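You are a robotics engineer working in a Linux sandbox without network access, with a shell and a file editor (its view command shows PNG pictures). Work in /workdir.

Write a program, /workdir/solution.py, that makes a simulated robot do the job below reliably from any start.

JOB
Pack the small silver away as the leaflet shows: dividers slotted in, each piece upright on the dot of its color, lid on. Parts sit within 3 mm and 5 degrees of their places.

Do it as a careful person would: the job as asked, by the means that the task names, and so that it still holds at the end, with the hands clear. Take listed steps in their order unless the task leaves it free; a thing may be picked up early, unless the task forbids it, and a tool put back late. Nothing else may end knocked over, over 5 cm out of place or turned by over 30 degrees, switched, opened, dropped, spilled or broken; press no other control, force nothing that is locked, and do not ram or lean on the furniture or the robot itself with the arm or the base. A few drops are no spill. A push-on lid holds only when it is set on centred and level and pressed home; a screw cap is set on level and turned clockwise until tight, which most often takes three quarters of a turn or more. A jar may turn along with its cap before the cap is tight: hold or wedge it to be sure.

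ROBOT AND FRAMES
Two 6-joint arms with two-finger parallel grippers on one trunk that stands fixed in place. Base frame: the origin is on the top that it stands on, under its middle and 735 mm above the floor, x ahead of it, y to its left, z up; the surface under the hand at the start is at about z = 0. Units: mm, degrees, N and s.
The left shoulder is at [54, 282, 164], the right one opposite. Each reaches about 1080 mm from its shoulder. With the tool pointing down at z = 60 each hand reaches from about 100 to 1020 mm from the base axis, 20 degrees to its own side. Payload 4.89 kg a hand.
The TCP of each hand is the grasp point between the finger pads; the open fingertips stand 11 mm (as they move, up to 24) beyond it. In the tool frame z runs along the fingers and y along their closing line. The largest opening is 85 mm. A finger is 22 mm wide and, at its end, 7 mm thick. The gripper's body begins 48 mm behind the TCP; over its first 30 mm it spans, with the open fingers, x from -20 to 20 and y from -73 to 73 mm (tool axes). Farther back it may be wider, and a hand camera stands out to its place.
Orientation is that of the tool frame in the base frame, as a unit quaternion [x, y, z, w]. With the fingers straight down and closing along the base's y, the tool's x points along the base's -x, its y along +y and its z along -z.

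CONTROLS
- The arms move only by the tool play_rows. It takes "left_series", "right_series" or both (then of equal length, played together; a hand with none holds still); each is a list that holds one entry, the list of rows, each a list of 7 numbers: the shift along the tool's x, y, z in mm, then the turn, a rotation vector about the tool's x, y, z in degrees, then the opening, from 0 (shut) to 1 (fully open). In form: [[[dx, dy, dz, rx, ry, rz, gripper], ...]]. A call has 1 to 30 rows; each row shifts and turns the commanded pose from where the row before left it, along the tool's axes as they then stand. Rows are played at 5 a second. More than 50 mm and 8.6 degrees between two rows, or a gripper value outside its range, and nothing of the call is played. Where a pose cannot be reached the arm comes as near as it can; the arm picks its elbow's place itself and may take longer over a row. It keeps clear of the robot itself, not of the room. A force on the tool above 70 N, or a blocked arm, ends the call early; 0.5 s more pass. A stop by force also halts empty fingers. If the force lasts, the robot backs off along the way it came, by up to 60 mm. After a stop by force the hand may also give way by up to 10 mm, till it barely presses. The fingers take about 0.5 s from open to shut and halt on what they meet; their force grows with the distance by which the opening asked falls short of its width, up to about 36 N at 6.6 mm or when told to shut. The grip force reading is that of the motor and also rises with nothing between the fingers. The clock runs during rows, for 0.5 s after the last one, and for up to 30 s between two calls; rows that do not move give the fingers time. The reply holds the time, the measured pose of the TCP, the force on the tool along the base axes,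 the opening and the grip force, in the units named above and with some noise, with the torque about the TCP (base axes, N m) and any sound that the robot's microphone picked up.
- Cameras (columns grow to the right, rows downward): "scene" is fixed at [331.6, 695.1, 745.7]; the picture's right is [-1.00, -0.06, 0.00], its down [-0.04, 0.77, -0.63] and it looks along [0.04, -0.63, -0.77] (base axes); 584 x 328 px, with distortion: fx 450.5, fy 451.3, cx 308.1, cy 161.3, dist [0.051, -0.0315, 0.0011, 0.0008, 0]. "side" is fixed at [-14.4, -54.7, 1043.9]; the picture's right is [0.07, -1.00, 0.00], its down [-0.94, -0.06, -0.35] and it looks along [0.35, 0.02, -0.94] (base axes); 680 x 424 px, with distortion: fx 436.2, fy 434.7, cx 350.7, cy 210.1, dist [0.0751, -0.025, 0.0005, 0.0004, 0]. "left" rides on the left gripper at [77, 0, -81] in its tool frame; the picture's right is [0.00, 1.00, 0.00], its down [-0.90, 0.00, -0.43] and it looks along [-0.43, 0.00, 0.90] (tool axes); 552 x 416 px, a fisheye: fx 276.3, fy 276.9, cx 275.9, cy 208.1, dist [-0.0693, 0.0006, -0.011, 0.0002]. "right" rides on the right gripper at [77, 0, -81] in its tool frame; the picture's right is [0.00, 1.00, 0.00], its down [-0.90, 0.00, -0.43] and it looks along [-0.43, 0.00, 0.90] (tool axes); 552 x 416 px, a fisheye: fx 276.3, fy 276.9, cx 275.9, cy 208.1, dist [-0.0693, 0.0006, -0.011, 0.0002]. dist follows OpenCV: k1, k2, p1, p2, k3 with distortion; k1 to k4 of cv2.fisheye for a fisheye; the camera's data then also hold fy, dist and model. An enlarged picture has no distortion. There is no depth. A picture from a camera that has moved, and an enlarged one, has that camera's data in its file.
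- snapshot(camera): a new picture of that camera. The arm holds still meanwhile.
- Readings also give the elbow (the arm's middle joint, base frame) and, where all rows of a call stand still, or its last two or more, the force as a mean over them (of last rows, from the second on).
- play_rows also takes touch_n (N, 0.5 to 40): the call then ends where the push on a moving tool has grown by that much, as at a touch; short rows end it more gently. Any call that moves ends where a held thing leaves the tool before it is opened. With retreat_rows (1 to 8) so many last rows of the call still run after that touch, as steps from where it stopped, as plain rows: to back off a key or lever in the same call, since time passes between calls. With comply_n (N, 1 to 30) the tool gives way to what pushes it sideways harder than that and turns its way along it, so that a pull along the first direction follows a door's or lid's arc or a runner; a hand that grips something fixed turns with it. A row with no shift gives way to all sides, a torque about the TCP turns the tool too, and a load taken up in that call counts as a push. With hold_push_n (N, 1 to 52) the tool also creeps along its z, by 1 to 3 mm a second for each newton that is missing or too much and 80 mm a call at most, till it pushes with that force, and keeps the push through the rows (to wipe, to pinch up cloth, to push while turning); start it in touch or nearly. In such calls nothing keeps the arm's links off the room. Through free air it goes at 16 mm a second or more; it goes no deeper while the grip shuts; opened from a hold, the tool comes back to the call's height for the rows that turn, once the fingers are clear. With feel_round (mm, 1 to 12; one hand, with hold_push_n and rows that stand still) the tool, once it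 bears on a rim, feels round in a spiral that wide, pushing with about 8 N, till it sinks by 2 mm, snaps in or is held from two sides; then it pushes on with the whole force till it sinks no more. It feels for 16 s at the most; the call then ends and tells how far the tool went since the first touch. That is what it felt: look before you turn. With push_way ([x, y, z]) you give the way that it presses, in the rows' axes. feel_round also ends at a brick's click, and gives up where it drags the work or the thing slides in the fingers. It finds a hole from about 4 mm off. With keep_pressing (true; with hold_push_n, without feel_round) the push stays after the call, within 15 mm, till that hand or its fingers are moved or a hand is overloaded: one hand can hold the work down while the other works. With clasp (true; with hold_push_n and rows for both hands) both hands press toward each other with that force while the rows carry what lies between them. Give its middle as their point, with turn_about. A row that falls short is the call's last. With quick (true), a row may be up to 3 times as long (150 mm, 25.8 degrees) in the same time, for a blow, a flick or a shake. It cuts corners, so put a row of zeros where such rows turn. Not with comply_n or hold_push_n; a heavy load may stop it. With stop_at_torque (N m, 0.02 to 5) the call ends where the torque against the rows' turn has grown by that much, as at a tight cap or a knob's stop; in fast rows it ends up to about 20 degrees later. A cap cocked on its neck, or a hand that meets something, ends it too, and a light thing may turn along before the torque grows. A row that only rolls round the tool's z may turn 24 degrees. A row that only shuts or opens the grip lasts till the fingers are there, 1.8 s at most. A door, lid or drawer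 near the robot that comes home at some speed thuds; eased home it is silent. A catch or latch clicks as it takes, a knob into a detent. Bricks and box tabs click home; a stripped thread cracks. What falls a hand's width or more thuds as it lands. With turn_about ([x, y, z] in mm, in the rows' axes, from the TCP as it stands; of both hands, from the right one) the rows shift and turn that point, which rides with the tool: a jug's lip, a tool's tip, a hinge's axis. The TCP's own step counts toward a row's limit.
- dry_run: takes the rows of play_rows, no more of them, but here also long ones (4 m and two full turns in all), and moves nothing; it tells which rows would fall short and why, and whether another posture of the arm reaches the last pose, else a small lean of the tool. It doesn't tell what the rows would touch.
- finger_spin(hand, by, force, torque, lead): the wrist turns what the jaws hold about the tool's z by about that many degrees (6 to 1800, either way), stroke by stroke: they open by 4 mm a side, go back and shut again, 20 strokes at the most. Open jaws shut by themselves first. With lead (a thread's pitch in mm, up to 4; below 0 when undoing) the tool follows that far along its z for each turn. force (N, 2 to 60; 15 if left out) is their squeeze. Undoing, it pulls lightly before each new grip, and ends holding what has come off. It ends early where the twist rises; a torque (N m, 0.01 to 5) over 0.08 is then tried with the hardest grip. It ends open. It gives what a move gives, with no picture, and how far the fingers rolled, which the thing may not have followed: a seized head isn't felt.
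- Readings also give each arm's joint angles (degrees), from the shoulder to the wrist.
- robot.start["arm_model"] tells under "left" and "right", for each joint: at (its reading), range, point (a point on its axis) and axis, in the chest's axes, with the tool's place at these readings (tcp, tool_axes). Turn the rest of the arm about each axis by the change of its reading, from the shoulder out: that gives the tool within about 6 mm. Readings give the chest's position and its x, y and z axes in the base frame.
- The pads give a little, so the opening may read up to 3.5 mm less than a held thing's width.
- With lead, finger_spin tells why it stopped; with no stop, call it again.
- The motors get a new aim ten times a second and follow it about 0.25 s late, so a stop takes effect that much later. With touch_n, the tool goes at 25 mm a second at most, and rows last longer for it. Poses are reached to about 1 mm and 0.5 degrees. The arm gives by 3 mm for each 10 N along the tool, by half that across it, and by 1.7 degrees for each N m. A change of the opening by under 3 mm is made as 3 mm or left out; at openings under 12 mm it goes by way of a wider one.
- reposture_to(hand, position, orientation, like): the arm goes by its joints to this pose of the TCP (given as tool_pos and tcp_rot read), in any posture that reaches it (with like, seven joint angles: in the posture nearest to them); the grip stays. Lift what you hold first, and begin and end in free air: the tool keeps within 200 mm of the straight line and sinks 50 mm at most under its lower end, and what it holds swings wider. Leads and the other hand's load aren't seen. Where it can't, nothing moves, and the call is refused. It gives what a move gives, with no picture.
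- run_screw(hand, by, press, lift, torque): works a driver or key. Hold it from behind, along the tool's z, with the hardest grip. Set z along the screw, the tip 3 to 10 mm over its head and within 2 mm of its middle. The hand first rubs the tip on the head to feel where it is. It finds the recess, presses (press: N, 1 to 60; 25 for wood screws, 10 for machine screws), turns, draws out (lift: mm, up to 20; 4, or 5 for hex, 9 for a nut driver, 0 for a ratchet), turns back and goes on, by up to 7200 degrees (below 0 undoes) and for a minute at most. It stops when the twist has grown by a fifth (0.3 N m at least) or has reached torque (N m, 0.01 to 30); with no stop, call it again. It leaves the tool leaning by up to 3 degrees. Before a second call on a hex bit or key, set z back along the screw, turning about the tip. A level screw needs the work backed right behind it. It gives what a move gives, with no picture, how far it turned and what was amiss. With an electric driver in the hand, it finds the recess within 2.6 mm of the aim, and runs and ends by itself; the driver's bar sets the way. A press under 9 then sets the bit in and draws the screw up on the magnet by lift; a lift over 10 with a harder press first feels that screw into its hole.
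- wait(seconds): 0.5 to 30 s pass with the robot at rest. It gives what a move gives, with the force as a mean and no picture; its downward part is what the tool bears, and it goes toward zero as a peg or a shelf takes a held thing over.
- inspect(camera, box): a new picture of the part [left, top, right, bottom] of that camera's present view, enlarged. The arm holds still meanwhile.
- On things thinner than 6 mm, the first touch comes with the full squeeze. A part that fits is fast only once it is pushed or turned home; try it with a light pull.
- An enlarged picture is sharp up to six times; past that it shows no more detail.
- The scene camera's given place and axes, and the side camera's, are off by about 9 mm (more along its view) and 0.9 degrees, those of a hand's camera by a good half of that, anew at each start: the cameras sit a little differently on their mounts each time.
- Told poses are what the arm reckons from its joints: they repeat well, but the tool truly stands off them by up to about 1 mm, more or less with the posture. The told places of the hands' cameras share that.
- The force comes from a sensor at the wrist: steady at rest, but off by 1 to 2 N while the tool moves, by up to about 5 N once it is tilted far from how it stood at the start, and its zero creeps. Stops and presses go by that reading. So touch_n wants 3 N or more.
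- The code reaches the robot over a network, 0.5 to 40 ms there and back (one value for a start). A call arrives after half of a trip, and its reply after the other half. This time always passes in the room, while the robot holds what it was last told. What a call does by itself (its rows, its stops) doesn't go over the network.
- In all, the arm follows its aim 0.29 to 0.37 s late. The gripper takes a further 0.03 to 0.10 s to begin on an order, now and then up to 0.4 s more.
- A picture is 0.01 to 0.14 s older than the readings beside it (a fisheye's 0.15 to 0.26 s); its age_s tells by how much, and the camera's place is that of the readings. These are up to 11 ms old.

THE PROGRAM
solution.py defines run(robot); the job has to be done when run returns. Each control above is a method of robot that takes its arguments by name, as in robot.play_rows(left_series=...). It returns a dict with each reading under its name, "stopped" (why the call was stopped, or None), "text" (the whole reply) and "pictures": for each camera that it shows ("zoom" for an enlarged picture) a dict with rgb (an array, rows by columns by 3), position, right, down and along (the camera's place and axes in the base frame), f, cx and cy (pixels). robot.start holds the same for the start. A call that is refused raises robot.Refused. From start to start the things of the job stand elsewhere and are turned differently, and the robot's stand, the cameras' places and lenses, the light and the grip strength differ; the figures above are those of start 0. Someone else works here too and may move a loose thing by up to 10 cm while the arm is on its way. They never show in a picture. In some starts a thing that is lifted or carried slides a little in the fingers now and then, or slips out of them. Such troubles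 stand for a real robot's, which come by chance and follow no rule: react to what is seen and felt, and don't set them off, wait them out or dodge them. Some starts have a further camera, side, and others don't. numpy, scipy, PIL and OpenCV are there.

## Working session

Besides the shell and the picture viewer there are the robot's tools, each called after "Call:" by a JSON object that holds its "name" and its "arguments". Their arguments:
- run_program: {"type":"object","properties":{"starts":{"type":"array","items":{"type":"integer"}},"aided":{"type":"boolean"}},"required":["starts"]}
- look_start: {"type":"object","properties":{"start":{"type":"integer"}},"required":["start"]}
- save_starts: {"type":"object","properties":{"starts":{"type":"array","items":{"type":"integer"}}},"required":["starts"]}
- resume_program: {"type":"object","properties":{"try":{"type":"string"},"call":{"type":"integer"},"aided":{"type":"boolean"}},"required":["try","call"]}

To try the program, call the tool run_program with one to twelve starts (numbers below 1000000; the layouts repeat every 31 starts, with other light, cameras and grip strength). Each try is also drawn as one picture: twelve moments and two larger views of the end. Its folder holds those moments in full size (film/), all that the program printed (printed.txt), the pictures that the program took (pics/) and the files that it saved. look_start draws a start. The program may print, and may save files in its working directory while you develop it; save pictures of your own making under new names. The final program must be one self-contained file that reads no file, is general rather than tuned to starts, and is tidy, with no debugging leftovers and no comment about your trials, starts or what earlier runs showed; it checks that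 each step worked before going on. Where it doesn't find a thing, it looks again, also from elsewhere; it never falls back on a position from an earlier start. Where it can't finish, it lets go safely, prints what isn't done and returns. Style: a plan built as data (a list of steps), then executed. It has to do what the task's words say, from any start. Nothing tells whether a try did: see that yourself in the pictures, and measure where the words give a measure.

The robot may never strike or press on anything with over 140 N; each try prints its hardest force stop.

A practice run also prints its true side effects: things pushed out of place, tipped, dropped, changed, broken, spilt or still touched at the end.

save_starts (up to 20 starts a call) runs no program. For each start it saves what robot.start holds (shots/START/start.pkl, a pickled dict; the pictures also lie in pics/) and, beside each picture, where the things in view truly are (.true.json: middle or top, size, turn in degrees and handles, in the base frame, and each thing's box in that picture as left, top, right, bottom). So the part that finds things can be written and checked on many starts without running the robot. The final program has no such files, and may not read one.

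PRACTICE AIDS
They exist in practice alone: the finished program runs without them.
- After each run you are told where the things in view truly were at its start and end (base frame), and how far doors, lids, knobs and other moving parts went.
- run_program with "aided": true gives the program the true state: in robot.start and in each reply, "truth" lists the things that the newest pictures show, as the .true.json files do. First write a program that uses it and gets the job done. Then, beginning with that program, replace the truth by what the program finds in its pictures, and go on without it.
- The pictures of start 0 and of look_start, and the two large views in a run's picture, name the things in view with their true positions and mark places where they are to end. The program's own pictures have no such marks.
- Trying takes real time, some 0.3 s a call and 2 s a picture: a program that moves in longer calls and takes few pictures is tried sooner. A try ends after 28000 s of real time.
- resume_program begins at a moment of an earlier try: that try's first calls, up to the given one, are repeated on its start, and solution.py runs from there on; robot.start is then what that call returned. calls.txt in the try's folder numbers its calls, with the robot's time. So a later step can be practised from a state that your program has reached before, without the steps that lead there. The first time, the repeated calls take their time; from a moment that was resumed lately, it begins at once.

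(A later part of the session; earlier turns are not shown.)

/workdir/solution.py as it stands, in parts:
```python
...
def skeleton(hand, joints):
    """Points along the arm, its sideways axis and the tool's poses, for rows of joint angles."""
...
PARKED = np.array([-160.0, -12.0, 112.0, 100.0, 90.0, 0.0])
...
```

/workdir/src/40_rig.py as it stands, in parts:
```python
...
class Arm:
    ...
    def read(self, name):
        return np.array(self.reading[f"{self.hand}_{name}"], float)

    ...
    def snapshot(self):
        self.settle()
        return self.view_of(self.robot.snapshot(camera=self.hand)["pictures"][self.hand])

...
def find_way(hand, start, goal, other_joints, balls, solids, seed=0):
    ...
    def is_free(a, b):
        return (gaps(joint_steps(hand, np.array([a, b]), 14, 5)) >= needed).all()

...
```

```bash
cd /workdir && cat src/57_find.py
```

```text
# ---------------------------------------------------------------- finding things on the table

class Patch:
    """The surroundings of a place as one view shows them, with their edges brought out."""
    STEP, REACH = 0.7, 130

    def __init__(self, view, centre, tint):
        self.eye, self.range, self.ray = view.eye, np.linalg.norm(centre - view.eye), unit(centre - view.eye)
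        self.axes = tipping(self.ray)[:, :2]
        ticks = np.arange(-self.REACH, self.REACH + 1) * self.STEP
        pixels = view.pixels(centre + np.dstack(np.meshgrid(ticks, ticks)) @ self.axes.T)
        rgb = sample(cv2.GaussianBlur(view.rgb, (0, 0), max(0.4, 0.35 * view.scale(centre))), pixels)
        self.shown = cv2.erode((sample(view.open_view, pixels) > 0.99).astype(np.float32), np.ones((5, 5)))
        xx, xy, yy = edge_moments(rgb)
        self.grain = self.blurred(np.dstack([xx - yy, 2 * xy]) / (xx + yy + 0.003)[..., None])
        self.slope = self.blurred(-4 * np.dstack(gradient(paint(rgb, tint))))

    def blurred(self, image):
        return cv2.GaussianBlur(image * self.shown[..., None], (0, 0), 0.9 / self.STEP).reshape(-1, 2)

    def cells(self, points):
        offsets = points - self.eye
        return (offsets @ self.axes) * self.range / (offsets @ self.ray)[..., None] / self.STEP

    def support(self, pose, edges, shifts):
        """How well the picture bears out these edges of a thing, for each shift of its pose."""
        points = apply(pose, edges.points)
        cells = self.cells(points)
        normals = unit(self.cells(points + edges.along @ pose[:3, :3].T) - cells)[:, ::-1] * (1, -1)
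        normals *= np.sign(((self.cells(points + edges.out @ pose[:3, :3].T) - cells) * normals).sum(1))[:, None]
        moves = self.cells(pose[:3, 3] + shifts) - self.cells(pose[:3, 3])
        row = (1, 2 * self.REACH + 1)
        where = ((np.round(cells) + self.REACH) @ row).astype(int) + (np.round(moves) @ row).astype(int)[:, None]
        doubled = np.c_[normals[:, 0] ** 2 - normals[:, 1] ** 2, 2 * normals.prod(1)]
        tinted = edges.tint.any(1)
        return (np.tensordot(self.grain.take(where, 0, mode="clip"), doubled, 2)
                + np.tensordot(self.slope.take(where[:, tinted], 0, mode="clip"), normals[tinted], 2)
                - 0.12 * self.shown.take(where, mode="clip") @ (1 + 3 * tinted)) / 100


def gradient(image):
    return [cv2.Sobel(image, cv2.CV_32F, *order, scale=1 / 8) for order in ((1, 0), (0, 1))]


def edge_moments(rgb):
    dx, dy = gradient(np.log(rgb + 15))
    return (dx * dx).sum(2), (dx * dy).sum(2), (dy * dy).sum(2)


@functools.lru_cache(maxsize=None)
def usual_edges(model, slant, distance):
    return model.edges(distance * rot_y(slant) @ UP)


def attitudes(*tilts):
    return [rot_z(yaw) @ rot_y(tilt) for tilt, step in tilts for yaw in range(0, 360, step)]


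RESTING = attitudes((0, 360), (17, 45), (90, 10))
TUMBLED = RESTING + attitudes((32, 20), (48, 15), (62, 15), (76, 15), (105, 15), (125, 20), (150, 30), (180, 360))


def search_pose(model, views, near, levels, turns=RESTING, reach=24):
    """Tries a piece in these attitudes round a place, on supports of these heights; gives (score, pose)."""
    patches = [Patch(view, np.array([*near[:2], np.mean(levels) + 25]), model.tint) for view in views]
    ticks = np.arange(-reach, reach + 1, 2.0)
    shifts = np.array([(x, y, 0) for x in ticks for y in ticks if np.hypot(x, y) <= reach])
    best = (-np.inf, None)
    for axes, level in itertools.product(turns, levels):
        pose = pose_of((*near[:2], level + model.lowest(axes)), axes)
        scores = 0
        for patch in patches:
            eye = apply(inverse(pose), patch.eye)
            edges = usual_edges(model, 4 * round(angle_between(eye, UP) / 4), 40 * round(patch.range / 40))
            facing = nudged(pose, (0, 0, 0, 0, 0, np.degrees(np.arctan2(eye[1], eye[0]))))
            scores = scores + patch.support(facing, edges, shifts) / len(patches)
        if scores.max() > best[0]:
            best = (scores.max(), shifted(pose, shifts[scores.argmax()]))
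    return best


def blend(views, z, feature):
    """A feature of the pictures laid out on the table at this height, and where it is known; steep views count most."""
    total, weights, places = 0, 0, TABLE.places(z)
    for view in views:
        pixels = view.pixels(places)
        weight = (sample(view.open_view, pixels) > 0.99) * unit(view.eye - places)[..., 2] ** 8
        total, weights = total + weight * sample(feature(view), pixels), weights + weight
    return (total / (weights + 1e-6)).astype(np.float32), weights > 0.03


def busyness(view):
    """High where edges of several directions meet."""
    xx, xy, yy = edge_moments(cv2.GaussianBlur(view.rgb, (0, 0), 1.0))
    weight = cv2.erode(view.open_view, np.ones((5, 5))) / (xx + yy + 0.006)
    xx, xy, yy = (cv2.GaussianBlur(v * weight, (0, 0), 7) for v in (xx, xy, yy))
    return xx + yy - np.hypot(xx - yy, 2 * xy)


def peaks(score, least, spacing):
    """Rows and columns of the local maxima, the highest first."""
    tops = np.argwhere((score > least) & (score == ndimage.maximum_filter(score, int(2 * spacing / TABLE.step))))
    return tops[np.argsort(-score[tuple(tops.T)])]


def best_views(views, place, count):
    """The steepest views that show a place."""
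    showing = [view for view in views if view.sees(ball_points(place, 25)).mean() > 0.75]
    return sorted(showing, key=lambda view: unit(place - view.eye)[2])[:count]


def hunches(kind, views):
    """Places where a piece of this kind may be, by its paint or, for a lying cup, by its many edges."""
    z = {"cup": 58, "pepper pot": 26, "salt cellar": 42}[kind]
    painted, known = blend(views, z, lambda view: paint(view.rgb, MODELS[kind].tint))
    tops = list(peaks(cv2.GaussianBlur(painted * known, (0, 0), 8 / TABLE.step), 0.05, 22))
    if kind == "cup":
        tops += list(peaks(np.multiply(*blend(views, 24, busyness)), 0.17, 22))
    return [TABLE.place(column, row, 30) for row, column in tops]


def either_side(image, offset, axis):
    return np.maximum(np.roll(image, offset, axis), np.roll(image, -offset, axis))


def spot_oblongs(level, known, z, size, yaws, contrast):
    """The rectangles of this size that stand out from a chart on all sides, as (score, pose), the clearest first."""
    level = np.where(known, level, level[known].mean()).astype(np.float32)
    length, width = (2 * int(side / TABLE.step / 2) + 1 for side in size)
    side = int(np.hypot(*level.shape))
    best, turn = np.full(level.shape, -np.inf), np.zeros(level.shape)
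    for yaw in yaws:
        warp = cv2.getRotationMatrix2D((level.shape[1] / 2, level.shape[0] / 2), float(yaw), 1)
        warp[:, 2] += (side - np.array(level.shape[::-1])) / 2
        turned = cv2.warpAffine(level, warp, (side, side), borderMode=cv2.BORDER_REPLICATE)

        flanks = either_side(cv2.blur(turned, (5, 3)), width // 2 + 3, 0)
        ridge = np.clip((cv2.blur(turned, (5, width)) - flanks) / contrast, 0, 1)
        weakest = cv2.erode(cv2.blur(ridge, (7, 1)), np.ones((1, length - 8)))
        score = (cv2.blur(ridge, (length, 1)) + weakest - either_side(ridge, length // 2 + 4, 1)) / 2
        score = cv2.warpAffine(score, warp, level.shape[::-1], flags=cv2.WARP_INVERSE_MAP | cv2.INTER_LINEAR) * known
        best, turn = np.maximum(best, score), np.where(score > best, yaw, turn)
    return [(best[row, column], pose_of(TABLE.place(column, row, z), rot_z(turn[row, column])))
            for row, column in peaks(best, 0.25, 20)]


def lightness(view):
    return np.log(view.rgb[..., :2].mean(2) + 15)


def spot_mat(views):
    """The green mat as a block, and a chart of how far each place on it lies from anything that is not mat."""
    green = np.multiply(*blend(views, MAT_Z, lambda view: tinge(view.rgb, GREEN))) > 0.17
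    green = ndimage.binary_opening(green, iterations=3)
    labels, count = ndimage.label(green)
    wide = np.isin(labels, [k + 1 for k in range(count) if (labels == k + 1).sum() * TABLE.step ** 2 > 4000])
    if not wide.any():
        raise Trouble("the mat is not in sight")
    middle, size, yaw = cv2.minAreaRect(TABLE.places(0)[wide][:, :2].astype(np.float32))
    block = Block(pose_of((*middle, 0), rot_z(yaw)), (size[0] + 6, size[1] + 6, 2 * MAT_Z))
    return block, ndimage.distance_transform_edt(wide) * TABLE.step


def spot_leaflet(views, box):
    """The leaflet that leans on its stand behind the box, as solids."""
    def whiteness(view):
        return np.clip((view.rgb.min(2) / (view.rgb.max(2) + 5) - 0.6) / 0.1, 0, 1)

    beyond = TABLE.places(0) - box[:3, 3]
    white = np.multiply(*blend(views, 15, whiteness)) * (beyond[..., 0] > 100) * (np.abs(beyond[..., 1]) < 400)
    depth, width = int(30 / TABLE.step), int(420 / TABLE.step)
    sheet = cv2.blur(white, (depth, width))
    score = sheet - np.roll(sheet, depth, 1) - 0.3 * either_side(cv2.blur(white, (depth, 9)), width // 2 + 5, 0)
    row, column = np.unravel_index(score.argmax(), score.shape)
    if score[row, column] < 0.15:
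        raise Trouble("the leaflet is not in sight")
    foot = pose_of(TABLE.place(column, row, 0) - (17, 0, 0))
    return [Block(foot @ pose_of(axes=rot_y(26)) @ pose_of((25, 0, 140)), (50, 430, 330)),
            Block(foot @ pose_of((140, 0, 75)), (150, 430, 150))]
```

```bash
cd /workdir && cat src/60_cell.py; cat dev_common.py mk.sh t6.py lib.py
```

```text
# ---------------------------------------------------------------- the work place

COUNTS = {"lid": 1, "long divider": 1, "short divider": 4, "salt cellar": 2, "pepper pot": 2, "cup": 6}
CLUTTER_TOP = 84.0
TABLE_TOP = Block(pose_of((300, 0, -50)), (1400, 1800, 100))
CLUTTER = Block(pose_of((300, 0, 0)), (1400, 1800, 2 * CLUTTER_TOP))
UNSEEN_BACK = [Block(pose_of((660, 0, 140)), (340, 900, 280))]
BOX_PARTS = [Block(pose_of((0, 0, -6)), (132, 306, 12))]
BOX_PARTS += [Block(pose_of((60 * s, 0, RIM_HEIGHT / 2)), (4, 298, RIM_HEIGHT)) for s in (-1, 1)]
BOX_PARTS += [Block(pose_of((0, 147 * s, RIM_HEIGHT / 2)), (124, 4, RIM_HEIGHT)) for s in (-1, 1)]
TOOL_TURNS = np.array([rot_z(yaw) @ rot_y(tilt) @ DOWN for yaw in range(0, 360, 30) for tilt in (0, 22, -18)])
SURVEY_SPOTS = {"left": [(320, 400), (320, 230), (130, 200), (480, 130), (110, -90), (110, -280), (260, -400)],
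                "right": [(150, 40), (330, 0), (480, -100), (300, -200), (500, -380), (330, -480), (130, 330)]}
CALIBRATION_VIEWS = [(0, 0, 0, 230), (0, 0, 20, 300), (0, 70, 0, 300), (0, 150, 0, 230), (130, 0, 15, 260),
                     (0, 0, -20, 200), (-130, 0, 15, 260), (0, -70, 0, 300), (0, -150, 0, 230)]


@dataclass(eq=False)
class Thing:
    kind: str
    pose: np.ndarray
    home: np.ndarray = None
    """Its place in the box's frame, once it is packed."""

    @property
    def model(self):
        return MODELS[self.kind]

    @property
    def centre(self):
        return self.pose[:3, 3]

    @property
    def tilt(self):
        return angle_between(self.pose[:3, 2], UP)

    def solids(self):
        return self.model.solids(self.pose)

    def corners(self, margin):
        """Points round the thing for a picture to take in."""
        points = self.model.balls[:, :3]
        low, high = points.min(0) - margin, points.max(0) + margin
        return apply(self.pose, list(itertools.product(*np.linspace(low, high, 3).T)))


def levelled(pose):
    """The same pose of a round piece, rolled about its axis till its y is level."""
    axis = pose[:3, 2]
    return pose_of(pose[:3, 3], rot_z(np.degrees(np.arctan2(axis[1], axis[0]))) @ rot_y(angle_between(axis, UP)))


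class Cell:
    """The two arms and what is known of the table. One arm works while the other is parked."""

    def __init__(self, robot):
        self.arms = {hand: Arm(robot, hand) for hand in HANDS}
        for hand in HANDS:
            self.arms[hand].other = self.arms[other_than(hand)]
        self.hand, self.boxes, self.dot_kinds, self.things = None, {}, None, []
        self.leaflet, self.mat, self.bare_mat = UNSEEN_BACK, None, None
        self.random = np.random.default_rng(1)

    @property
    def arm(self):
        return self.arms[self.hand]

    @property
    def box(self):
        """The box's pose as the working arm finds it."""
        return self.boxes[self.hand] if self.hand in self.boxes else next(iter(self.boxes.values()))

    def hands(self):
        return sorted(HANDS, key=lambda hand: hand != self.hand)

    def solids(self, without=None):
        parts = [Block(self.box @ part.pose, part.size) for part in BOX_PARTS] if self.boxes else []
        return TRUNK + self.leaflet + parts + [s for thing in self.things if thing is not without for s in thing.solids()]

    def high_solids(self, without=None):
        """What is in the way of moves above the table's clutter."""
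        tall = [thing for thing in self.things if thing is not without
                and thing.centre[2] + thing.model.lowest(thing.pose[:3, :3]) > CLUTTER_TOP - 2 or thing.kind == "lid"]
        return [CLUTTER] + TRUNK + self.leaflet + [s for thing in tall if thing is not without for s in thing.solids()]

    # ------------------------------------------------------------ getting about

    def swing(self, arm, joints, load=NO_LOAD, without=None, stride=42):
        """Takes an arm through free air to these joint angles."""
        arm.settle()
        balls = np.r_[hand_balls(arm.jaw * FULL_OPENING), hand_balls(arm.opening), load]
        for seed in range(5):
            way = find_way(arm.hand, arm.joints, joints, arm.other.joints, balls, self.high_solids(without), seed)
            if way is None:
                continue
            steps = joint_steps(arm.hand, way, stride, 7.5)
            poses = list(tool_poses(arm.hand, steps)[1:])
            tight = own_gap(arm.hand, steps, arm.other.joints).min() < 25
            if not tight or arm.can_follow(poses):
                arm.play(poses)
                return
        raise Trouble(f"no way for the {arm.hand} arm")

    def use(self, hand):
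        """Parks the other arm, so that this one has the whole table."""
        other = self.arms[other_than(hand)]
        if np.abs(other.joints - PARKED).max() > 3:
            self.swing(other, PARKED)
            other.settle()
        self.hand = hand
        return self.arm

    def travel(self, pose, **options):
        joints = solve_joints(self.hand, pose, POSTURE)[0]
        if np.isnan(joints).any():
            raise Trouble(f"the {self.hand} arm does not reach that far")
        self.swing(self.arm, joints, **options)
        self.arm.settle()
        if apart(self.arm.pose, pose)[0] > 8:
            raise Trouble(f"the {self.hand} arm did not get to its pose")

    def reachable(self, hand, poses):
        """Joint angles for these poses, and which of them the open hand may take up in free air."""
        joints = solve_joints(hand, poses, POSTURE)
        fine = ~np.isnan(joints).any(1) & (np.abs(joints[:, 4] - 90) < 65)
        fine[fine] = own_gap(hand, joints[fine], PARKED) > 4
        fine[fine] = room_gap(hand, joints[fine], HAND_HULL, self.high_solids()) > 14
        return joints, fine

    # ------------------------------------------------------------ looking

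    def viewpoints(self, hand, points, distance, slants, without):
        """Tool poses that show these points: poses, joint angles, directions to the camera, and how much is hidden."""
        arm, centre = self.arms[hand], points.mean(0)
        start = self.random.uniform(0, 30)
        ways = np.array([rot_z(start + yaw) @ rot_y(slant) @ UP for slant in slants for yaw in range(0, 360, 30 if slant else 360)])
        ways, turns = np.repeat(ways, len(TOOL_TURNS), 0), np.tile(TOOL_TURNS, (len(ways), 1, 1))
        eyes = centre + distance * ways
        poses = np.tile(np.eye(4), (len(ways), 1, 1))
        poses[:, :3, :3], poses[:, :3, 3] = turns, eyes - turns @ arm.mount[:3, 3]
        local = np.einsum("nki,nij->nkj", np.r_[[centre], points] - eyes[:, None], turns @ arm.mount[:3, :3])
        hidden = 1 - sample(arm.outlook, arm.lens.pixels(local)).mean(1)
        joints, fine = self.reachable(hand, poses)
        fine &= (unit(local[:, 0])[:, 2] > 0.85) & (hidden < 0.5)
        poses, joints, ways, eyes, hidden = (column[fine] for column in (poses, joints, ways, eyes, hidden))
        sight = centre + np.linspace(0.1, 0.85, 16)[:, None] * (eyes - centre)[:, None]
        own = [Rod(a[:, None], b[:, None], radius) for a, b, radius in arm_rods(hand, joints)[:6]]
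        hidden += np.clip(1 - gap_to(own + TRUNK + self.leaflet, sight, 0) / 40, 0, 2)
        hidden += np.clip(1 - gap_to(self.solids(without), sight, 0) / 18, 0, 1) / 2
        return poses, joints, ways, hidden

    def look(self, points, distance, slants, count, without=None, hands=None, zoom=True):
        """Pictures of these points from directions that lie well apart."""
        options = {}
        for hand in hands or self.hands():
            options[hand] = self.viewpoints(hand, points, distance, slants, without)
            ways = options[hand][2][options[hand][3] < 0.4]
            if len(ways) and (count == 1 or (ways @ ways.T).min() < 0.8):
                break
        else:
            hand = max(options, key=lambda hand: (options[hand][3] < 1).sum())
        poses, joints, ways, hidden = options[hand]
        arm, views, left = self.use(hand) if len(poses) else None, [], np.ones(len(poses), bool)
        while len(views) < count and left.any():
            cost = 5 * hidden + np.abs(joints - arm.joints).max(1) / 150
            for view in views:
                cost += 4 * np.maximum(ways @ unit(view.eye - points.mean(0)) - 0.55, 0)
            choice = np.flatnonzero(left)[cost[left].argmin()]
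            left[choice] = False
            arm.set_jaw(FULL_OPENING)
            self.travel(poses[choice])
            views.append(arm.close_up(points) if zoom else arm.snapshot())
        return views

    def overlook(self, spot, distance=370, hands=None):
        """A wide picture from above a spot of the table, in a list; an empty list if no arm gets there."""
        ring = circle_edges((*spot, 20), 150, PLAIN, 12).points
        return self.look(ring, distance, (0, 14), 1, hands=hands, zoom=False)

    def survey(self, hand, jitter=0):
        return [view for spot in SURVEY_SPOTS[hand]
                for view in self.overlook(spot + self.random.uniform(-jitter, jitter, 2), hands=[hand])]

    def learn_camera(self, hand):
        """Finds the box, and from its dots how the hand's camera sits and sees colours."""
        arm, box = self.use(hand), self.box if self.boxes else None
        for spot in itertools.product((280, 180, 380), (0, 150, -150)):
            if box is None:
                box = next(map(spot_box, self.overlook(spot, hands=[hand])), None)
        if box is None:
            raise Trouble("the box is not in sight")
        corners, views = apply(box, rectangle_edges(70, 150, 0).points), []
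        for along, yaw, tilt, distance in CALIBRATION_VIEWS:
            axes = rot_z(yaw + self.random.uniform(-4, 4)) @ rot_y(tilt) @ DOWN
            eye = apply(box, (0, along, 0)) - distance * axes @ rot_y(-10) @ UP
            pose = pose_of(eye - axes @ NOMINAL_MOUNT[:3, 3], axes)
            if self.reachable(hand, pose[None])[1][0]:
                self.travel(pose)
                views.append(arm.close_up(corners))
        arm.correction, self.boxes[hand] = calibrate(views, box)
        floor, self.dot_kinds = read_dots(views[0], self.box)
        arm.balance = arm.balance * FLOOR_COLOUR / FLOOR_COLOUR.mean() * floor.mean() / floor
        if any(self.dot_kinds.count(kind) != COUNTS[kind] for kind in PIECES):
            raise Trouble("the dots' colours are not clear")

    def box_in(self, view, without):
        """The box's pose as this view shows it, which takes out the small errors of the arm's present posture."""
        edges = Edges.join([DOT_EDGES, RIM_EDGES])
        edges = edges.only(clear_sight(view.eye, apply(self.box, edges.points), self.solids(without)[len(TRUNK):]))
        pose, share = fit_pose([view], self.box, lambda *_: edges, (1, 1, 0, 0, 0, 0.1), (1.8, 1.2))
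        return pose if share > 0.4 and apart(pose, self.box)[0] < 2.5 else self.box

    # ------------------------------------------------------------ keeping track of the things

    def levels_at(self, place):
        """Heights of what a thing near this place may rest on."""
        ground = np.array([*place[:2], MAT_Z])
        if Block(self.box, (*BOX_INSIDE, 99)).distance(ground) < 0:
            return FLOOR_Z, FLOOR_Z + MODELS["long divider"].height
        if any(thing.kind == "lid" and thing.solids()[0].distance(ground + 30 * UP) < 0 for thing in self.things):
            return MAT_Z + MODELS["lid"].height,
        inside = Block(self.mat.pose, (*self.mat.size[:2], 999)).distance(ground)
        return (0, MAT_Z) if abs(inside) < 45 else (MAT_Z,) if inside < 0 else (0,)

    def taken(self, place, without=None):
        return gap_to(self.solids(without), np.array([[place]]), 0)[0] < 6

    def candidates(self, kind, views):
        """Things of this kind that the views may show, the likeliest first, each with whether it is beyond doubt."""
        model, found = MODELS[kind], []
        if kind in PIECES:
            for near in hunches(kind, views):
                showing = best_views(views, near, 3)
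                if showing and not self.taken(near) and not any(
                        score > 0.3 and np.linalg.norm((pose[:3, 3] - near)[:2]) < 24 for score, pose in found):
                    found.append(search_pose(model, showing, near, self.levels_at(near)))
            found.sort(key=lambda entry: -entry[0])
            return [(Thing(kind, pose), score > 0.33) for score, pose in found if score > 0.07]
        top, feature = MAT_Z + model.height, (lambda view: tinge(view.rgb, RED)) if kind == "lid" else lightness
        yaws = np.arange(-180, 0, 400 / model.size[0])
        poses = spot_oblongs(*blend(views, top, feature), top - model.height / 2, model.size[:2], yaws, 0.3)
        return [(Thing(kind, pose), score > 0.6) for score, pose in poses[:12]]

    def measure(self, thing, views):
        """Refits a thing near its supposed pose; gives False if the views do not show it there."""
        model, solids = thing.model, self.solids(thing)
        if thing.kind not in PIECES:
            pose, share = fit_model(model, views, thing.pose, (5, 5, 0.5, 0, 0, 3), (6, 3, 1.5, 1), solids)
            if share > 0.5:
                thing.pose = pose
            return share > 0.5
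        levels = self.levels_at(thing.centre)
        for turns, enough in ((RESTING, 0.5), (TUMBLED, 0.36)):
            score, pose = search_pose(model, views, thing.centre, levels, turns)
            pose, share = fit_model(model, views, pose, (4, 4, 4, 8, 8, 0), (2.5, 1.5, 1, 0.8), solids)
            if score > 0.12 and share > enough and not self.taken(pose[:3, 3], thing):
                break
        else:
            return False
        if angle_between(pose[:3, 2], UP) < 4:
            level = min(levels, key=lambda level: abs(level + model.height / 2 - pose[2, 3]))
            pose = pose_of((*pose[:2, 3], level + model.height / 2))
            pose, _ = fit_model(model, views, pose, (4, 4, 0, 0, 0, 0), (1.5, 0.8), solids)
        thing.pose = levelled(pose)
        return True

    def examine(self, thing, hands=None):
        """Looks closely at a thing from two sides; gives False if it is not there."""
        distance = max(215, 1.6 * thing.model.radius)
        views = self.look(thing.corners(16), distance, (22, 34), 2, thing, hands)
        return bool(views) and self.measure(thing, views)

    def missing(self):
        return [kind for kind, count in COUNTS.items() if sum(thing.kind == kind for thing in self.things) < count]

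    def take_stock(self, views):
        """Adds the things that are not accounted for, as far as these views show them."""
        for kind in self.missing():
            doubts = 0
            for thing, sure in self.candidates(kind, views):
                if kind not in self.missing() or doubts > 4:
                    break
                if self.taken(thing.centre):
                    continue
                if sure or self.examine(thing):
                    self.things.append(thing)
                else:
                    doubts += 1

    def find_missing(self, near=None):
        """Looks round a place, then over the whole table, till every thing is accounted for."""
        if near is not None and self.missing():
            ring = circle_edges((*near[:2], 20), 120, PLAIN, 12).points
            self.take_stock(self.look(ring, 300, (0, 14, 24), 3, zoom=False))
        for jitter in (20, 70):
            if self.missing():
                self.take_stock([view for hand in self.hands() for view in self.survey(hand, jitter)])
        if self.missing():
            raise Trouble("not found: " + ", ".join(self.missing()))

    def lose(self, thing):
        """Forgets where a thing was and looks for it."""
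        self.things.remove(thing)
        self.find_missing(thing.centre)

    def get_to_know(self):
        views = []
        for hand in HANDS:
            if hand not in self.boxes:
                self.learn_camera(hand)
            views += self.survey(hand, 10)
        self.mat, self.bare_mat = spot_mat(views)
        self.leaflet = spot_leaflet(views, self.box)
        self.take_stock(views)
        self.find_missing()


import pickle, time
np.set_printoptions(precision=2,suppress=True,linewidth=170)
def pack(v):
    return dict(hand=v.hand,tool=v.tool,corr=v.correction,lens=(v.lens.focal,v.lens.centre,v.lens.fisheye),jpg=cv2.imencode('.jpg',np.clip(v.rgb,0,255).astype(np.uint8),[cv2.IMWRITE_JPEG_QUALITY,97,cv2.IMWRITE_JPEG_SAMPLING_FACTOR,cv2.IMWRITE_JPEG_SAMPLING_FACTOR_444])[1],fr=cv2.imencode('.png',(v.open_view*255).astype(np.uint8))[1])
def unpack(d,corr=None):
    if corr is None: corr=d.get('corr',np.zeros(6))
    v=View.__new__(View); v.hand=d['hand']; v.tool=d['tool']; v.lens=Lens(*d['lens'])
    v.rgb=(d['rgb'] if 'rgb' in d else cv2.imdecode(d['jpg'],1)).astype(np.float32); v.open_view=(d['free'] if 'free' in d else cv2.imdecode(d['fr'],0)).astype(np.float32)/255; v.correct(corr); return v
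NAME={'cordial cup':'cup','pepper pot':'pepper pot','salt cellar':'salt cellar','storage box lid':'lid','long divider':'long divider','short divider':'short divider'}
#!/bin/bash
cat src/*.py dev_common.py "$@" > solution.py
def run(robot):
    c=Cell(robot); t0=time.time()
    ts=c.take_stock; k=[0]
    def take(views):
        pickle.dump(dict(views=[pack(v) for v in views],boxes=c.boxes),open(f'stock{k[0]}.pkl','wb')); k[0]+=1
        print('stock',len(views),'%.0f'%(time.time()-t0)); ts(views)
    c.take_stock=take
    ex=c.examine
    def exa(t,h=None):
        p=t.centre.copy(); r=ex(t,h); print('examine',t.kind,p,r,t.centre,'%.1f'%t.tilt,c.hand); return r
    c.examine=exa
    c.get_to_know()
    print(c.boxes['left'][:3,3],yaw_of(c.boxes['left']),c.boxes['right'][:3,3],yaw_of(c.boxes['right']),c.dot_kinds,c.leaflet[1].pose[:3,3],'%.0f'%(time.time()-t0))
    for t in c.things: print(t.kind,t.centre,'%.1f %.1f'%(t.tilt,yaw_of(t.pose)))
import glob
exec(''.join(open(f).read() for f in sorted(glob.glob('/workdir/src/*.py'))+['/workdir/dev_common.py']))
def draw(v,pose,edges,im=None,col=(255,255,0),s=1):
    if im is None: im=cv2.resize((255*np.clip(v.rgb/255,0,1)**0.75).astype(np.uint8),None,fx=s,fy=s,interpolation=cv2.INTER_CUBIC)
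    for p in v.pixels(apply(pose,edges.points)):
        cv2.circle(im,tuple(int(x) for x in ((p+.5)*s-.5)*16),16,col,-1,cv2.LINE_AA,4)
    return im
def save(name,ims,cols=3,size=None):
    if size: ims=[cv2.resize(i,(size,int(i.shape[0]*size/i.shape[1])),interpolation=cv2.INTER_AREA) for i in ims]
    h=max(i.shape[0] for i in ims);w=max(i.shape[1] for i in ims)
    o=np.zeros((h*((len(ims)+cols-1)//cols),w*cols,3),np.uint8)
    for k,i in enumerate(ims): o[k//cols*h:k//cols*h+i.shape[0],k%cols*w:k%cols*w+i.shape[1]]=np.clip(i,0,255)
    cv2.imwrite('/workdir/tmp/'+name,o[...,::-1])
NAME={'cordial cup':'cup','pepper pot':'pepper pot','salt cellar':'salt cellar','storage box lid':'lid','long divider':'long divider','short divider':'short divider'}
def wb(v,d):
    v=unpack(v); v.rgb*=np.float32(np.array([200,190,165])/d['floor']*d['floor'].mean()/185); return v
```

```bash
cd /workdir && sed -i 's/        return (gaps(joint_steps(hand, np.array(\[a, b\]), 14, 5)) >= needed).all()/        return bool((gaps(joint_steps(hand, np.array([a, b]), 14, 5)) >= needed).all())/' src/40_rig.py && grep -n "return bool" src/40_rig.py && ./mk.sh t6.py && ls runs runs/011_start12 && cat util.py && ls shots/0 shots/0/pics
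```

```text
161:        return bool((gaps(joint_steps(hand, np.array([a, b]), 14, 5)) >= needed).all())
runs:
003_start0
004_start0
005_start2
006_start6
007_start0
008_start0
009_start0
009_start1
010_start10
010_start12
010_start15
010_start29
010_start3
010_start6
011_start12

runs/011_start12:
calls.txt
film
film.png
pics
printed.txt
solution.py
import numpy as np, cv2, pickle, json
from scipy.spatial.transform import Rotation as Rot
def load(f): return pickle.load(open(f,'rb'))
def proj(p,P):
    P=np.asarray(P,float); A=np.array([p['right'],p['down'],p['along']])
    v=(P-p['position'])@A.T
    m=p.get('model')
    if m=='fisheye':
        r=np.hypot(v[...,0],v[...,1])+1e-12; th=np.arctan2(r,v[...,2]); k=p['dist']
        d=th*(1+k[0]*th**2+k[1]*th**4+k[2]*th**6+k[3]*th**8); x=v[...,0]*d/r; y=v[...,1]*d/r
    else:
        x=v[...,0]/v[...,2]; y=v[...,1]/v[...,2]
        if m=='radial':
            k=p['dist']; r2=x*x+y*y; s=1+k[0]*r2+k[1]*r2*r2; x,y=x*s,y*s
    return np.stack([p['cx']+p['f']*x,p['cy']+p.get('fy',p['f'])*y],-1)
def ortho(p,o,ex,ey,xr,yr,s,grid=10,lab=2):
    xs=np.arange(xr[0],xr[1],1/s); ys=np.arange(yr[0],yr[1],1/s)
    P=np.array(o,float)+xs[None,:,None]*np.array(ex,float)+ys[:,None,None]*np.array(ey,float)
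    uv=proj(p,P).astype(np.float32)
    im=cv2.remap(p['rgb'],uv[...,0],uv[...,1],cv2.INTER_LINEAR)[...,::-1].copy()
    im=(255*(im/255.)**0.6).astype(np.uint8)
    if grid:
        ov=im.copy()
        for x in range(int(np.ceil(xr[0]/grid))*grid,int(xr[1]),grid):
            u=int(round((x-xr[0])*s)); cv2.line(ov,(u,0),(u,im.shape[0]),(0,255,255),1)
        for y in range(int(np.ceil(yr[0]/grid))*grid,int(yr[1]),grid):
            u=int(round((y-yr[0])*s)); cv2.line(ov,(0,u),(im.shape[1],u),(0,255,255),1)
        im=cv2.addWeighted(im,.75,ov,.25,0)
        g=grid*lab
        for x in range(int(np.ceil(xr[0]/g))*g,int(xr[1]),g): cv2.putText(im,str(x),(int((x-xr[0])*s)-8,10),0,.35,(0,0,255),1)
        for y in range(int(np.ceil(yr[0]/g))*g,int(yr[1]),g): cv2.putText(im,str(y),(0,int((y-yr[0])*s)+3),0,.35,(0,0,255),1)
    return im
shots/0:
pics
start.pkl

shots/0/pics:
000_left.json
000_left.png
000_left.true.json
000_right.json
000_right.png
000_right.true.json
000_scene.json
000_scene.png
000_scene.true.json
000_side.json
000_side.png
000_side.true.json
```

Call:
{"name": "run_program", "arguments": {"starts": [12,3]}}

```text
start 12: the program crashed; ended at 87 s after 59 calls; force stops 1, the hardest at 70 N; side effects: none; picture: runs/012_start12/film.png
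truly, at the start (base frame, mm): long divider middle [315.0, 257.0, 23.0], turned 0.0 degrees; short divider middle [240.0, 317.0, 23.0], turned 0.0 degrees; short divider middle [240.0, 377.0, 23.0], turned 0.0 degrees; short divider middle [390.0, 317.0, 23.0], turned 0.0 degrees; short divider middle [390.0, 377.0, 23.0], turned 0.0 degrees; salt cellar middle [232.0, -212.0, 32.0], turned -2.0 degrees; cordial cup middle [112.0, 159.0, 28.0], turned 69.0 degrees; cordial cup middle [527.0, -252.0, 19.0], turned 87.0 degrees; cordial cup middle [351.0, -158.0, 36.0], turned -90.0 degrees; pepper pot middle [229.0, -141.0, 36.0], turned 6.0 degrees; pepper pot middle [458.0, -305.0, 36.0], turned -156.0 degrees; cordial cup middle [116.0, -282.0, 18.0], turned -95.0 degrees; cordial cup middle [168.0, -347.0, 36.0], turned 22.0 degrees; cordial cup middle [116.0, -159.0, 19.0], turned -87.0 degrees; salt cellar middle [429.0, -158.0, 32.0], turned -90.0 degrees; storage box lid middle [403.0, 47.0, 52.0], turned -90.0 degrees
truly, at the end (base frame, mm): long divider middle [315.0, 257.0, 23.0], turned 0.0 degrees; short divider middle [240.0, 317.0, 23.0], turned 0.0 degrees; short divider middle [240.0, 377.0, 23.0], turned 0.0 degrees; short divider middle [390.0, 317.0, 23.0], turned 0.0 degrees; short divider middle [390.0, 377.0, 23.0], turned 0.0 degrees; salt cellar middle [232.0, -212.0, 32.0], turned -2.0 degrees; cordial cup middle [112.0, 159.0, 28.0], turned 69.0 degrees; cordial cup middle [527.0, -252.0, 19.0], turned 87.0 degrees; cordial cup middle [351.0, -158.0, 36.0], turned -90.0 degrees; pepper pot middle [229.0, -141.0, 36.0], turned 6.0 degrees; pepper pot middle [458.0, -305.0, 36.0], turned -156.0 degrees; cordial cup middle [116.0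, -282.0, 18.0], turned -95.0 degrees; cordial cup middle [168.0, -347.0, 36.0], turned 22.0 degrees; cordial cup middle [116.0, -159.0, 19.0], turned -87.0 degrees; salt cellar middle [429.0, -158.0, 32.0], turned -90.0 degrees; storage box lid middle [403.0, 47.0, 52.0], turned -90.0 degrees
Traceback (most recent call last):
  File "solution.py", line 1500, in run
    c.get_to_know()
    ~~~~~~~~~~~~~^^
  File "solution.py", line 1472, in get_to_know
    self.learn_camera(hand)
    ~~~~~~~~~~~~~~~~~^^^^^^
  File "solution.py", line 1348, in learn_camera
    arm, box = self.use(hand), self.box if self.boxes else None
               ~~~~~~~~^^^^^^
  File "solution.py", line 1270, in use
    self.swing(other, PARKED)
    ~~~~~~~~~~^^^^^^^^^^^^^^^
  File "solution.py", line 1262, in swing
    arm.play(poses)
    ~~~~~~~~^^^^^^^
  File "solution.py", line 618, in play
    raise Trouble(f"the {self.hand} arm was {why}")
<run_path>.Trouble: the left arm was stopped in row 6 (left hand): the force on the tool passed its limit at 70 N (the readings are from after the stop); the commanded pose is now the measured one

start 3: the program crashed; ended at 88 s after 59 calls; force stops 1, the hardest at 70 N; side effects: none; picture: runs/012_start3/film.png
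truly, at the start (base frame, mm): long divider middle [315.0, 257.0, 23.0], turned 0.0 degrees; short divider middle [240.0, 317.0, 23.0], turned 0.0 degrees; short divider middle [240.0, 377.0, 23.0], turned 0.0 degrees; short divider middle [390.0, 317.0, 23.0], turned 0.0 degrees; short divider middle [390.0, 377.0, 23.0], turned 0.0 degrees; salt cellar middle [135.0, -169.0, 27.0], turned 180.0 degrees; cordial cup middle [101.0, 71.0, 28.0], turned 50.0 degrees; cordial cup middle [374.0, -234.0, 36.0], turned 119.0 degrees; cordial cup middle [351.0, -158.0, 36.0], turned -90.0 degrees; pepper pot middle [237.0, -199.0, 36.0], turned -119.0 degrees; pepper pot middle [394.0, -310.0, 36.0], turned -86.0 degrees; cordial cup middle [213.0, -262.0, 36.0], turned -5.0 degrees; cordial cup middle [178.0, -336.0, 36.0], turned 33.0 degrees; cordial cup middle [302.0, -235.0, 36.0], turned -65.0 degrees; salt cellar middle [429.0, -158.0, 32.0], turned -90.0 degrees; storage box lid middle [403.0, 47.0, 52.0], turned -90.0 degrees
truly, at the end (base frame, mm): long divider middle [315.0, 257.0, 23.0], turned 0.0 degrees; short divider middle [240.0, 317.0, 23.0], turned 0.0 degrees; short divider middle [240.0, 377.0, 23.0], turned 0.0 degrees; short divider middle [390.0, 317.0, 23.0], turned 0.0 degrees; short divider middle [390.0, 377.0, 23.0], turned 0.0 degrees; salt cellar middle [135.0, -169.0, 27.0], turned 180.0 degrees; cordial cup middle [101.0, 71.0, 28.0], turned 50.0 degrees; cordial cup middle [374.0, -234.0, 36.0], turned 119.0 degrees; cordial cup middle [351.0, -158.0, 36.0], turned -90.0 degrees; pepper pot middle [237.0, -199.0, 36.0], turned -119.0 degrees; pepper pot middle [394.0, -310.0, 36.0], turned -86.0 degrees; cordial cup middle [213.0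, -262.0, 36.0], turned -5.0 degrees; cordial cup middle [178.0, -336.0, 36.0], turned 33.0 degrees; cordial cup middle [302.0, -235.0, 36.0], turned -65.0 degrees; salt cellar middle [429.0, -158.0, 32.0], turned -90.0 degrees; storage box lid middle [403.0, 47.0, 52.0], turned -90.0 degrees
Traceback (most recent call last):
  File "solution.py", line 1500, in run
    c.get_to_know()
    ~~~~~~~~~~~~~^^
  File "solution.py", line 1472, in get_to_know
    self.learn_camera(hand)
    ~~~~~~~~~~~~~~~~~^^^^^^
  File "solution.py", line 1348, in learn_camera
    arm, box = self.use(hand), self.box if self.boxes else None
               ~~~~~~~~^^^^^^
  File "solution.py", line 1270, in use
    self.swing(other, PARKED)
    ~~~~~~~~~~^^^^^^^^^^^^^^^
  File "solution.py", line 1262, in swing
    arm.play(poses)
    ~~~~~~~~^^^^^^^
  File "solution.py", line 618, in play
    raise Trouble(f"the {self.hand} arm was {why}")
<run_path>.Trouble: the left arm was stopped in row 6 (left hand): the force on the tool passed its limit at 70 N (the readings are from after the stop); the commanded pose is now the measured one
```

View /workdir/runs/012_start12/film.png

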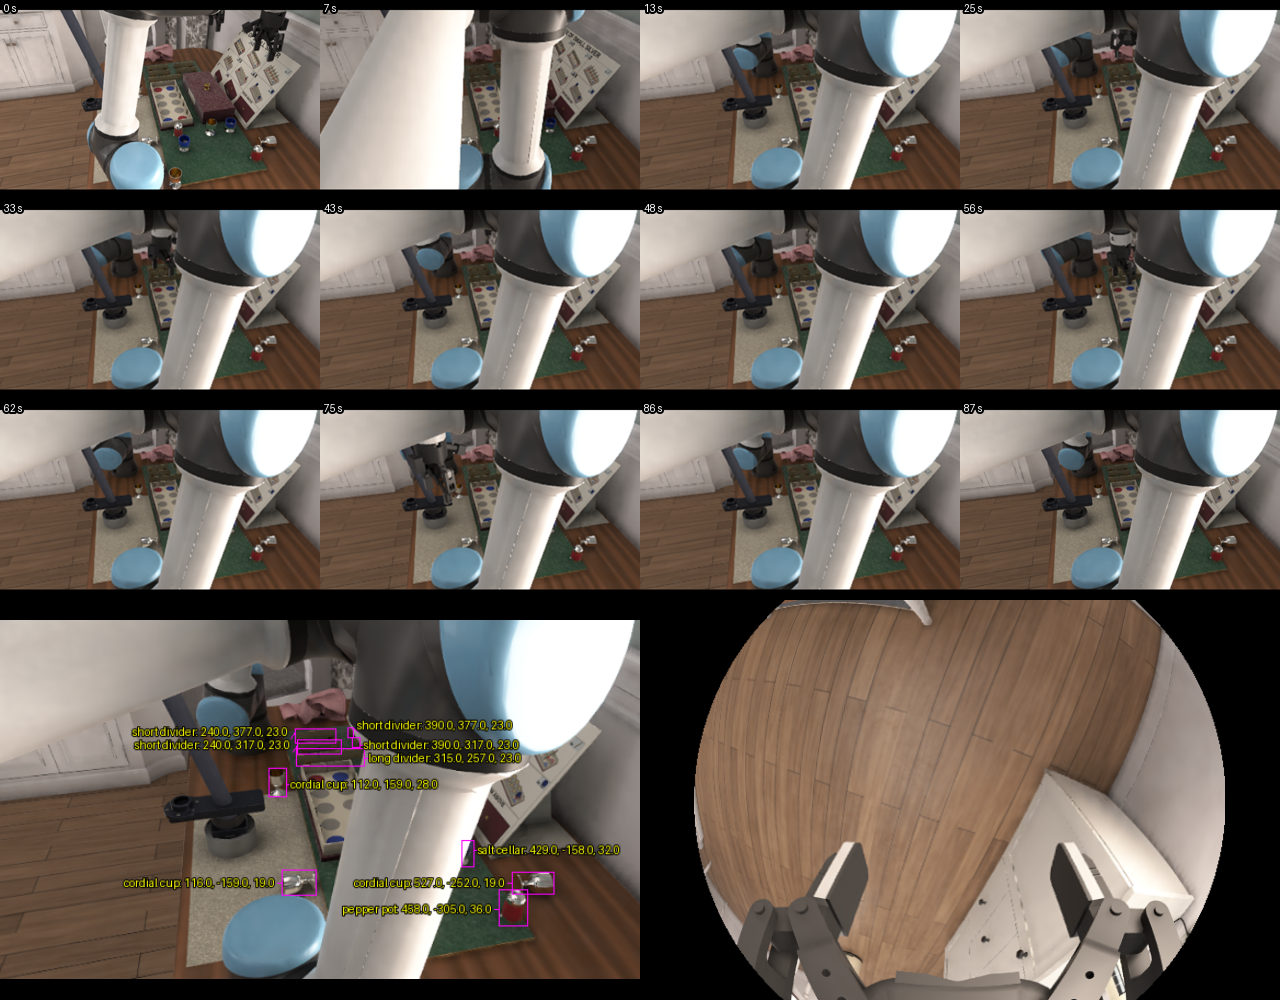

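```bash
cd /workdir && tail -12 runs/012_start12/calls.txt | cut -c1-400; ls runs/012_start12 runs/012_start12/pics runs/012_start12/film; tail -1 runs/012_start12/pics/*.json | head -0; python3 - <<'E'
import json,glob
for f in sorted(glob.glob('runs/012_start12/pics/*.json'))[-4:]:
    print(f,open(f).read()[:400])
E
```

```text
48 73.1 s wait
49 73.1 s snapshot
50 74.9 s play_rows
51 75.9 s wait
52 75.9 s snapshot
53 76.0 s dry_run
54 77.8 s play_rows
55 78.8 s wait
56 78.8 s snapshot
57 79.2 s dry_run
58 85.9 s play_rows
59 87.4 s play_rows
runs/012_start12:
calls.txt
film
film.png
pics
printed.txt
solution.py

runs/012_start12/film:
00_0s.png
01_7s.png
02_13s.png
03_25s.png
04_33s.png
05_43s.png
06_48s.png
07_56s.png
08_62s.png
09_75s.png
10_86s.png
11_87s.png

runs/012_start12/pics:
000_left.json
000_left.png
000_right.json
000_right.png
000_scene.json
000_scene.png
000_side.json
000_side.png
008_left.json
008_left.png
012_zoom.json
012_zoom.png
015_zoom.json
015_zoom.png
019_zoom.json
019_zoom.png
024_zoom.json
024_zoom.png
028_zoom.json
028_zoom.png
031_zoom.json
031_zoom.png
035_zoom.json
035_zoom.png
038_zoom.json
038_zoom.png
042_zoom.json
042_zoom.png
046_left.json
046_left.png
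049_left.json
049_left.png
052_left.json
052_left.png
056_left.json
056_left.png
059_left.json
059_left.png
063_left.json
063_left.png
067_left.json
067_left.png
runs/012_start12/pics/056_left.json {"position": [388.7, 121.9, 373.0], "right": [0.866, -0.5001, 0.0003], "down": [-0.4991, -0.8643, 0.0624], "along": [-0.0309, -0.0542, -0.9981], "f": 276.3, "cx": 275.9, "cy": 208.1, "fy": 276.9, "dist": [-0.0693, 0.0006, -0.011, 0.0002], "model": "fisheye", "age_s": 0.167}
runs/012_start12/pics/059_left.json {"position": [189.0, -38.4, 373.9], "right": [0.8648, -0.5022, -0.0038], "down": [-0.452, -0.7816, 0.43], "along": [-0.2189, -0.37, -0.9029], "f": 276.3, "cx": 275.9, "cy": 208.1, "fy": 276.9, "dist": [-0.0693, 0.0006, -0.011, 0.0002], "model": "fisheye", "age_s": 0.164}
runs/012_start12/pics/063_left.json {"position": [101.0, -191.9, 373.0], "right": [0.5051, -0.863, 0.0055], "down": [-0.7804, -0.4541, 0.4299], "along": [-0.3685, -0.2214, -0.9029], "f": 276.3, "cx": 275.9, "cy": 208.1, "fy": 276.9, "dist": [-0.0693, 0.0006, -0.011, 0.0002], "model": "fisheye", "age_s": 0.172}
runs/012_start12/pics/067_left.json {"position": [190.5, -331.9, 373.2], "right": [-0.0075, -0.9999, -0.0071], "down": [-0.9978, 0.0071, 0.0654], "along": [-0.0653, 0.0076, -0.9978], "f": 276.3, "cx": 275.9, "cy": 208.1, "fy": 276.9, "dist": [-0.0693, 0.0006, -0.011, 0.0002], "model": "fisheye", "age_s": 0.183}tail: option used in invalid context -- 1
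```

```bash
cd /workdir && cat t5.py; grep -n "PARKED" runs/010_start12/solution.py | head; python3 - <<'E'
exec(open('lib.py').read())
for q0 in range(0,-171,-15):
    j=PARKED.copy(); j[0]=q0
    s=skeleton('left',j)
    print(q0,s[1][0],s[2][0],s[3][0],s[-1][0,:3,3])
E
```

```text
from lib import *
import util
def P(v): return dict(position=v.eye,right=v.pose[:3,0],down=v.pose[:3,1],along=v.pose[:3,2],f=v.lens.focal[0],cx=v.lens.centre[0],cy=v.lens.centre[1],rgb=v.rgb.astype(np.uint8))
ims=[]
for s,i,k,a in ((12,0,0,-3),(29,0,0,-26)):
    D=pickle.load(open(f'data/d{s}.pkl','rb')); t,vs=D['close'][i]; v=unpack(vs[k])
    ax=heading(t['yaw']-90); c=np.array(t['centre'])
    side=unit(np.cross(ax,v.eye-c))
    ims.append(util.ortho(P(v),c-28*ax,side,-ax,(-25,25),(-62,6),10,grid=5,lab=1)[...,::-1])
corr={'right':np.array([2.62,6.71,6.63,-.83,-.19,-.53])}
def pic(f,h):
    p=util.load(f); C=nudged(pose_of(p['position'],np.array([p['right'],p['down'],p['along']]).T),corr[h])
    p=dict(p,position=C[:3,3],right=C[:3,0],down=C[:3,1],along=C[:3,2]); return p
p=pic('runs/004_start0/p2.pkl','right'); c=np.array([412,-168,8.]); side=unit(np.cross(UP,p['position']-c))
ims.append(util.ortho(p,c,side,-UP,(-25,25),(-62,6),10,grid=5,lab=1)[...,::-1])
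print(angle_between(UP,p['position']-c-[0,0,30]))
save('a.png',ims,3)
183:PARKED = np.array([-160.0, -12.0, 112.0, 100.0, 90.0, 0.0])
734:    goq(A,'left',PARKED)
752:            if np.isnan(q).any() or own_gap(h,q,PARKED)[0]<3 or room_gap(h,q,hand_balls(85),SLAB)[0]<10: continue
0 [-28.36 420.   579.71] [357.68 420.   511.64] [457.68 286.   511.64] [457.68 286.   269.64]
-15 [-25.35 397.13 579.71] [347.54 497.05 511.64] [478.81 393.49 511.64] [478.81 393.49 269.64]
-30 [-16.52 375.82 579.71] [317.8  568.84 511.64] [471.4  502.79 511.64] [471.4  502.79 269.64]
-45 [ -2.48 357.52 579.71] [270.49 630.49 511.64] [435.96 606.45 511.64] [435.96 606.45 269.64]
-60 [ 15.82 343.48 579.71] [208.84 677.8  511.64] [374.89 697.4  511.64] [374.89 697.4  269.64]
-75 [ 37.13 334.65 579.71] [137.05 707.54 511.64] [292.36 769.45 511.64] [292.36 769.45 269.64]
-90 [ 60.   331.64 579.71] [ 60.   717.68 511.64] [194.   817.68 511.64] [194.   817.68 269.64]
-105 [ 82.87 334.65 579.71] [-17.05 707.54 511.64] [ 86.51 838.81 511.64] [ 86.51 838.81 269.64]
-120 [104.18 343.48 579.71] [-88.84 677.8  511.64] [-22.79 831.4  511.64] [-22.79 831.4  269.64]
-135 [122.48 357.52 579.71] [-150.49  630.49  511.64] [-126.45  795.96  511.64] [-126.45  795.96  269.64]
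-150 [136.52 375.82 579.71] [-197.8   568.84  511.64] [-217.4   734.89  511.64] [-217.4   734.89  269.64]
-165 [145.35 397.13 579.71] [-227.54  497.05  511.64] [-289.45  652.36  511.64] [-289.45  652.36  269.64]
```

View /workdir/runs/012_start12/film/11_87s.png

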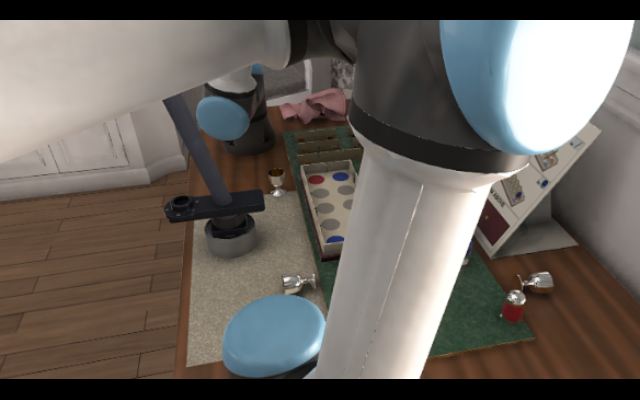

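```bash
cd /workdir && cat > t7.py <<'E'
def run(robot):
    print({k:v for k,v in robot.start.items() if k.startswith('left')}, list(robot.start), list(robot.start.get('pictures',{})))
    for c in ('left','side','scene'):
        try: robot.snapshot(camera=c)
        except Exception as e: print(e)
E
./mk.sh t7.py
```

```text
(no output)
```

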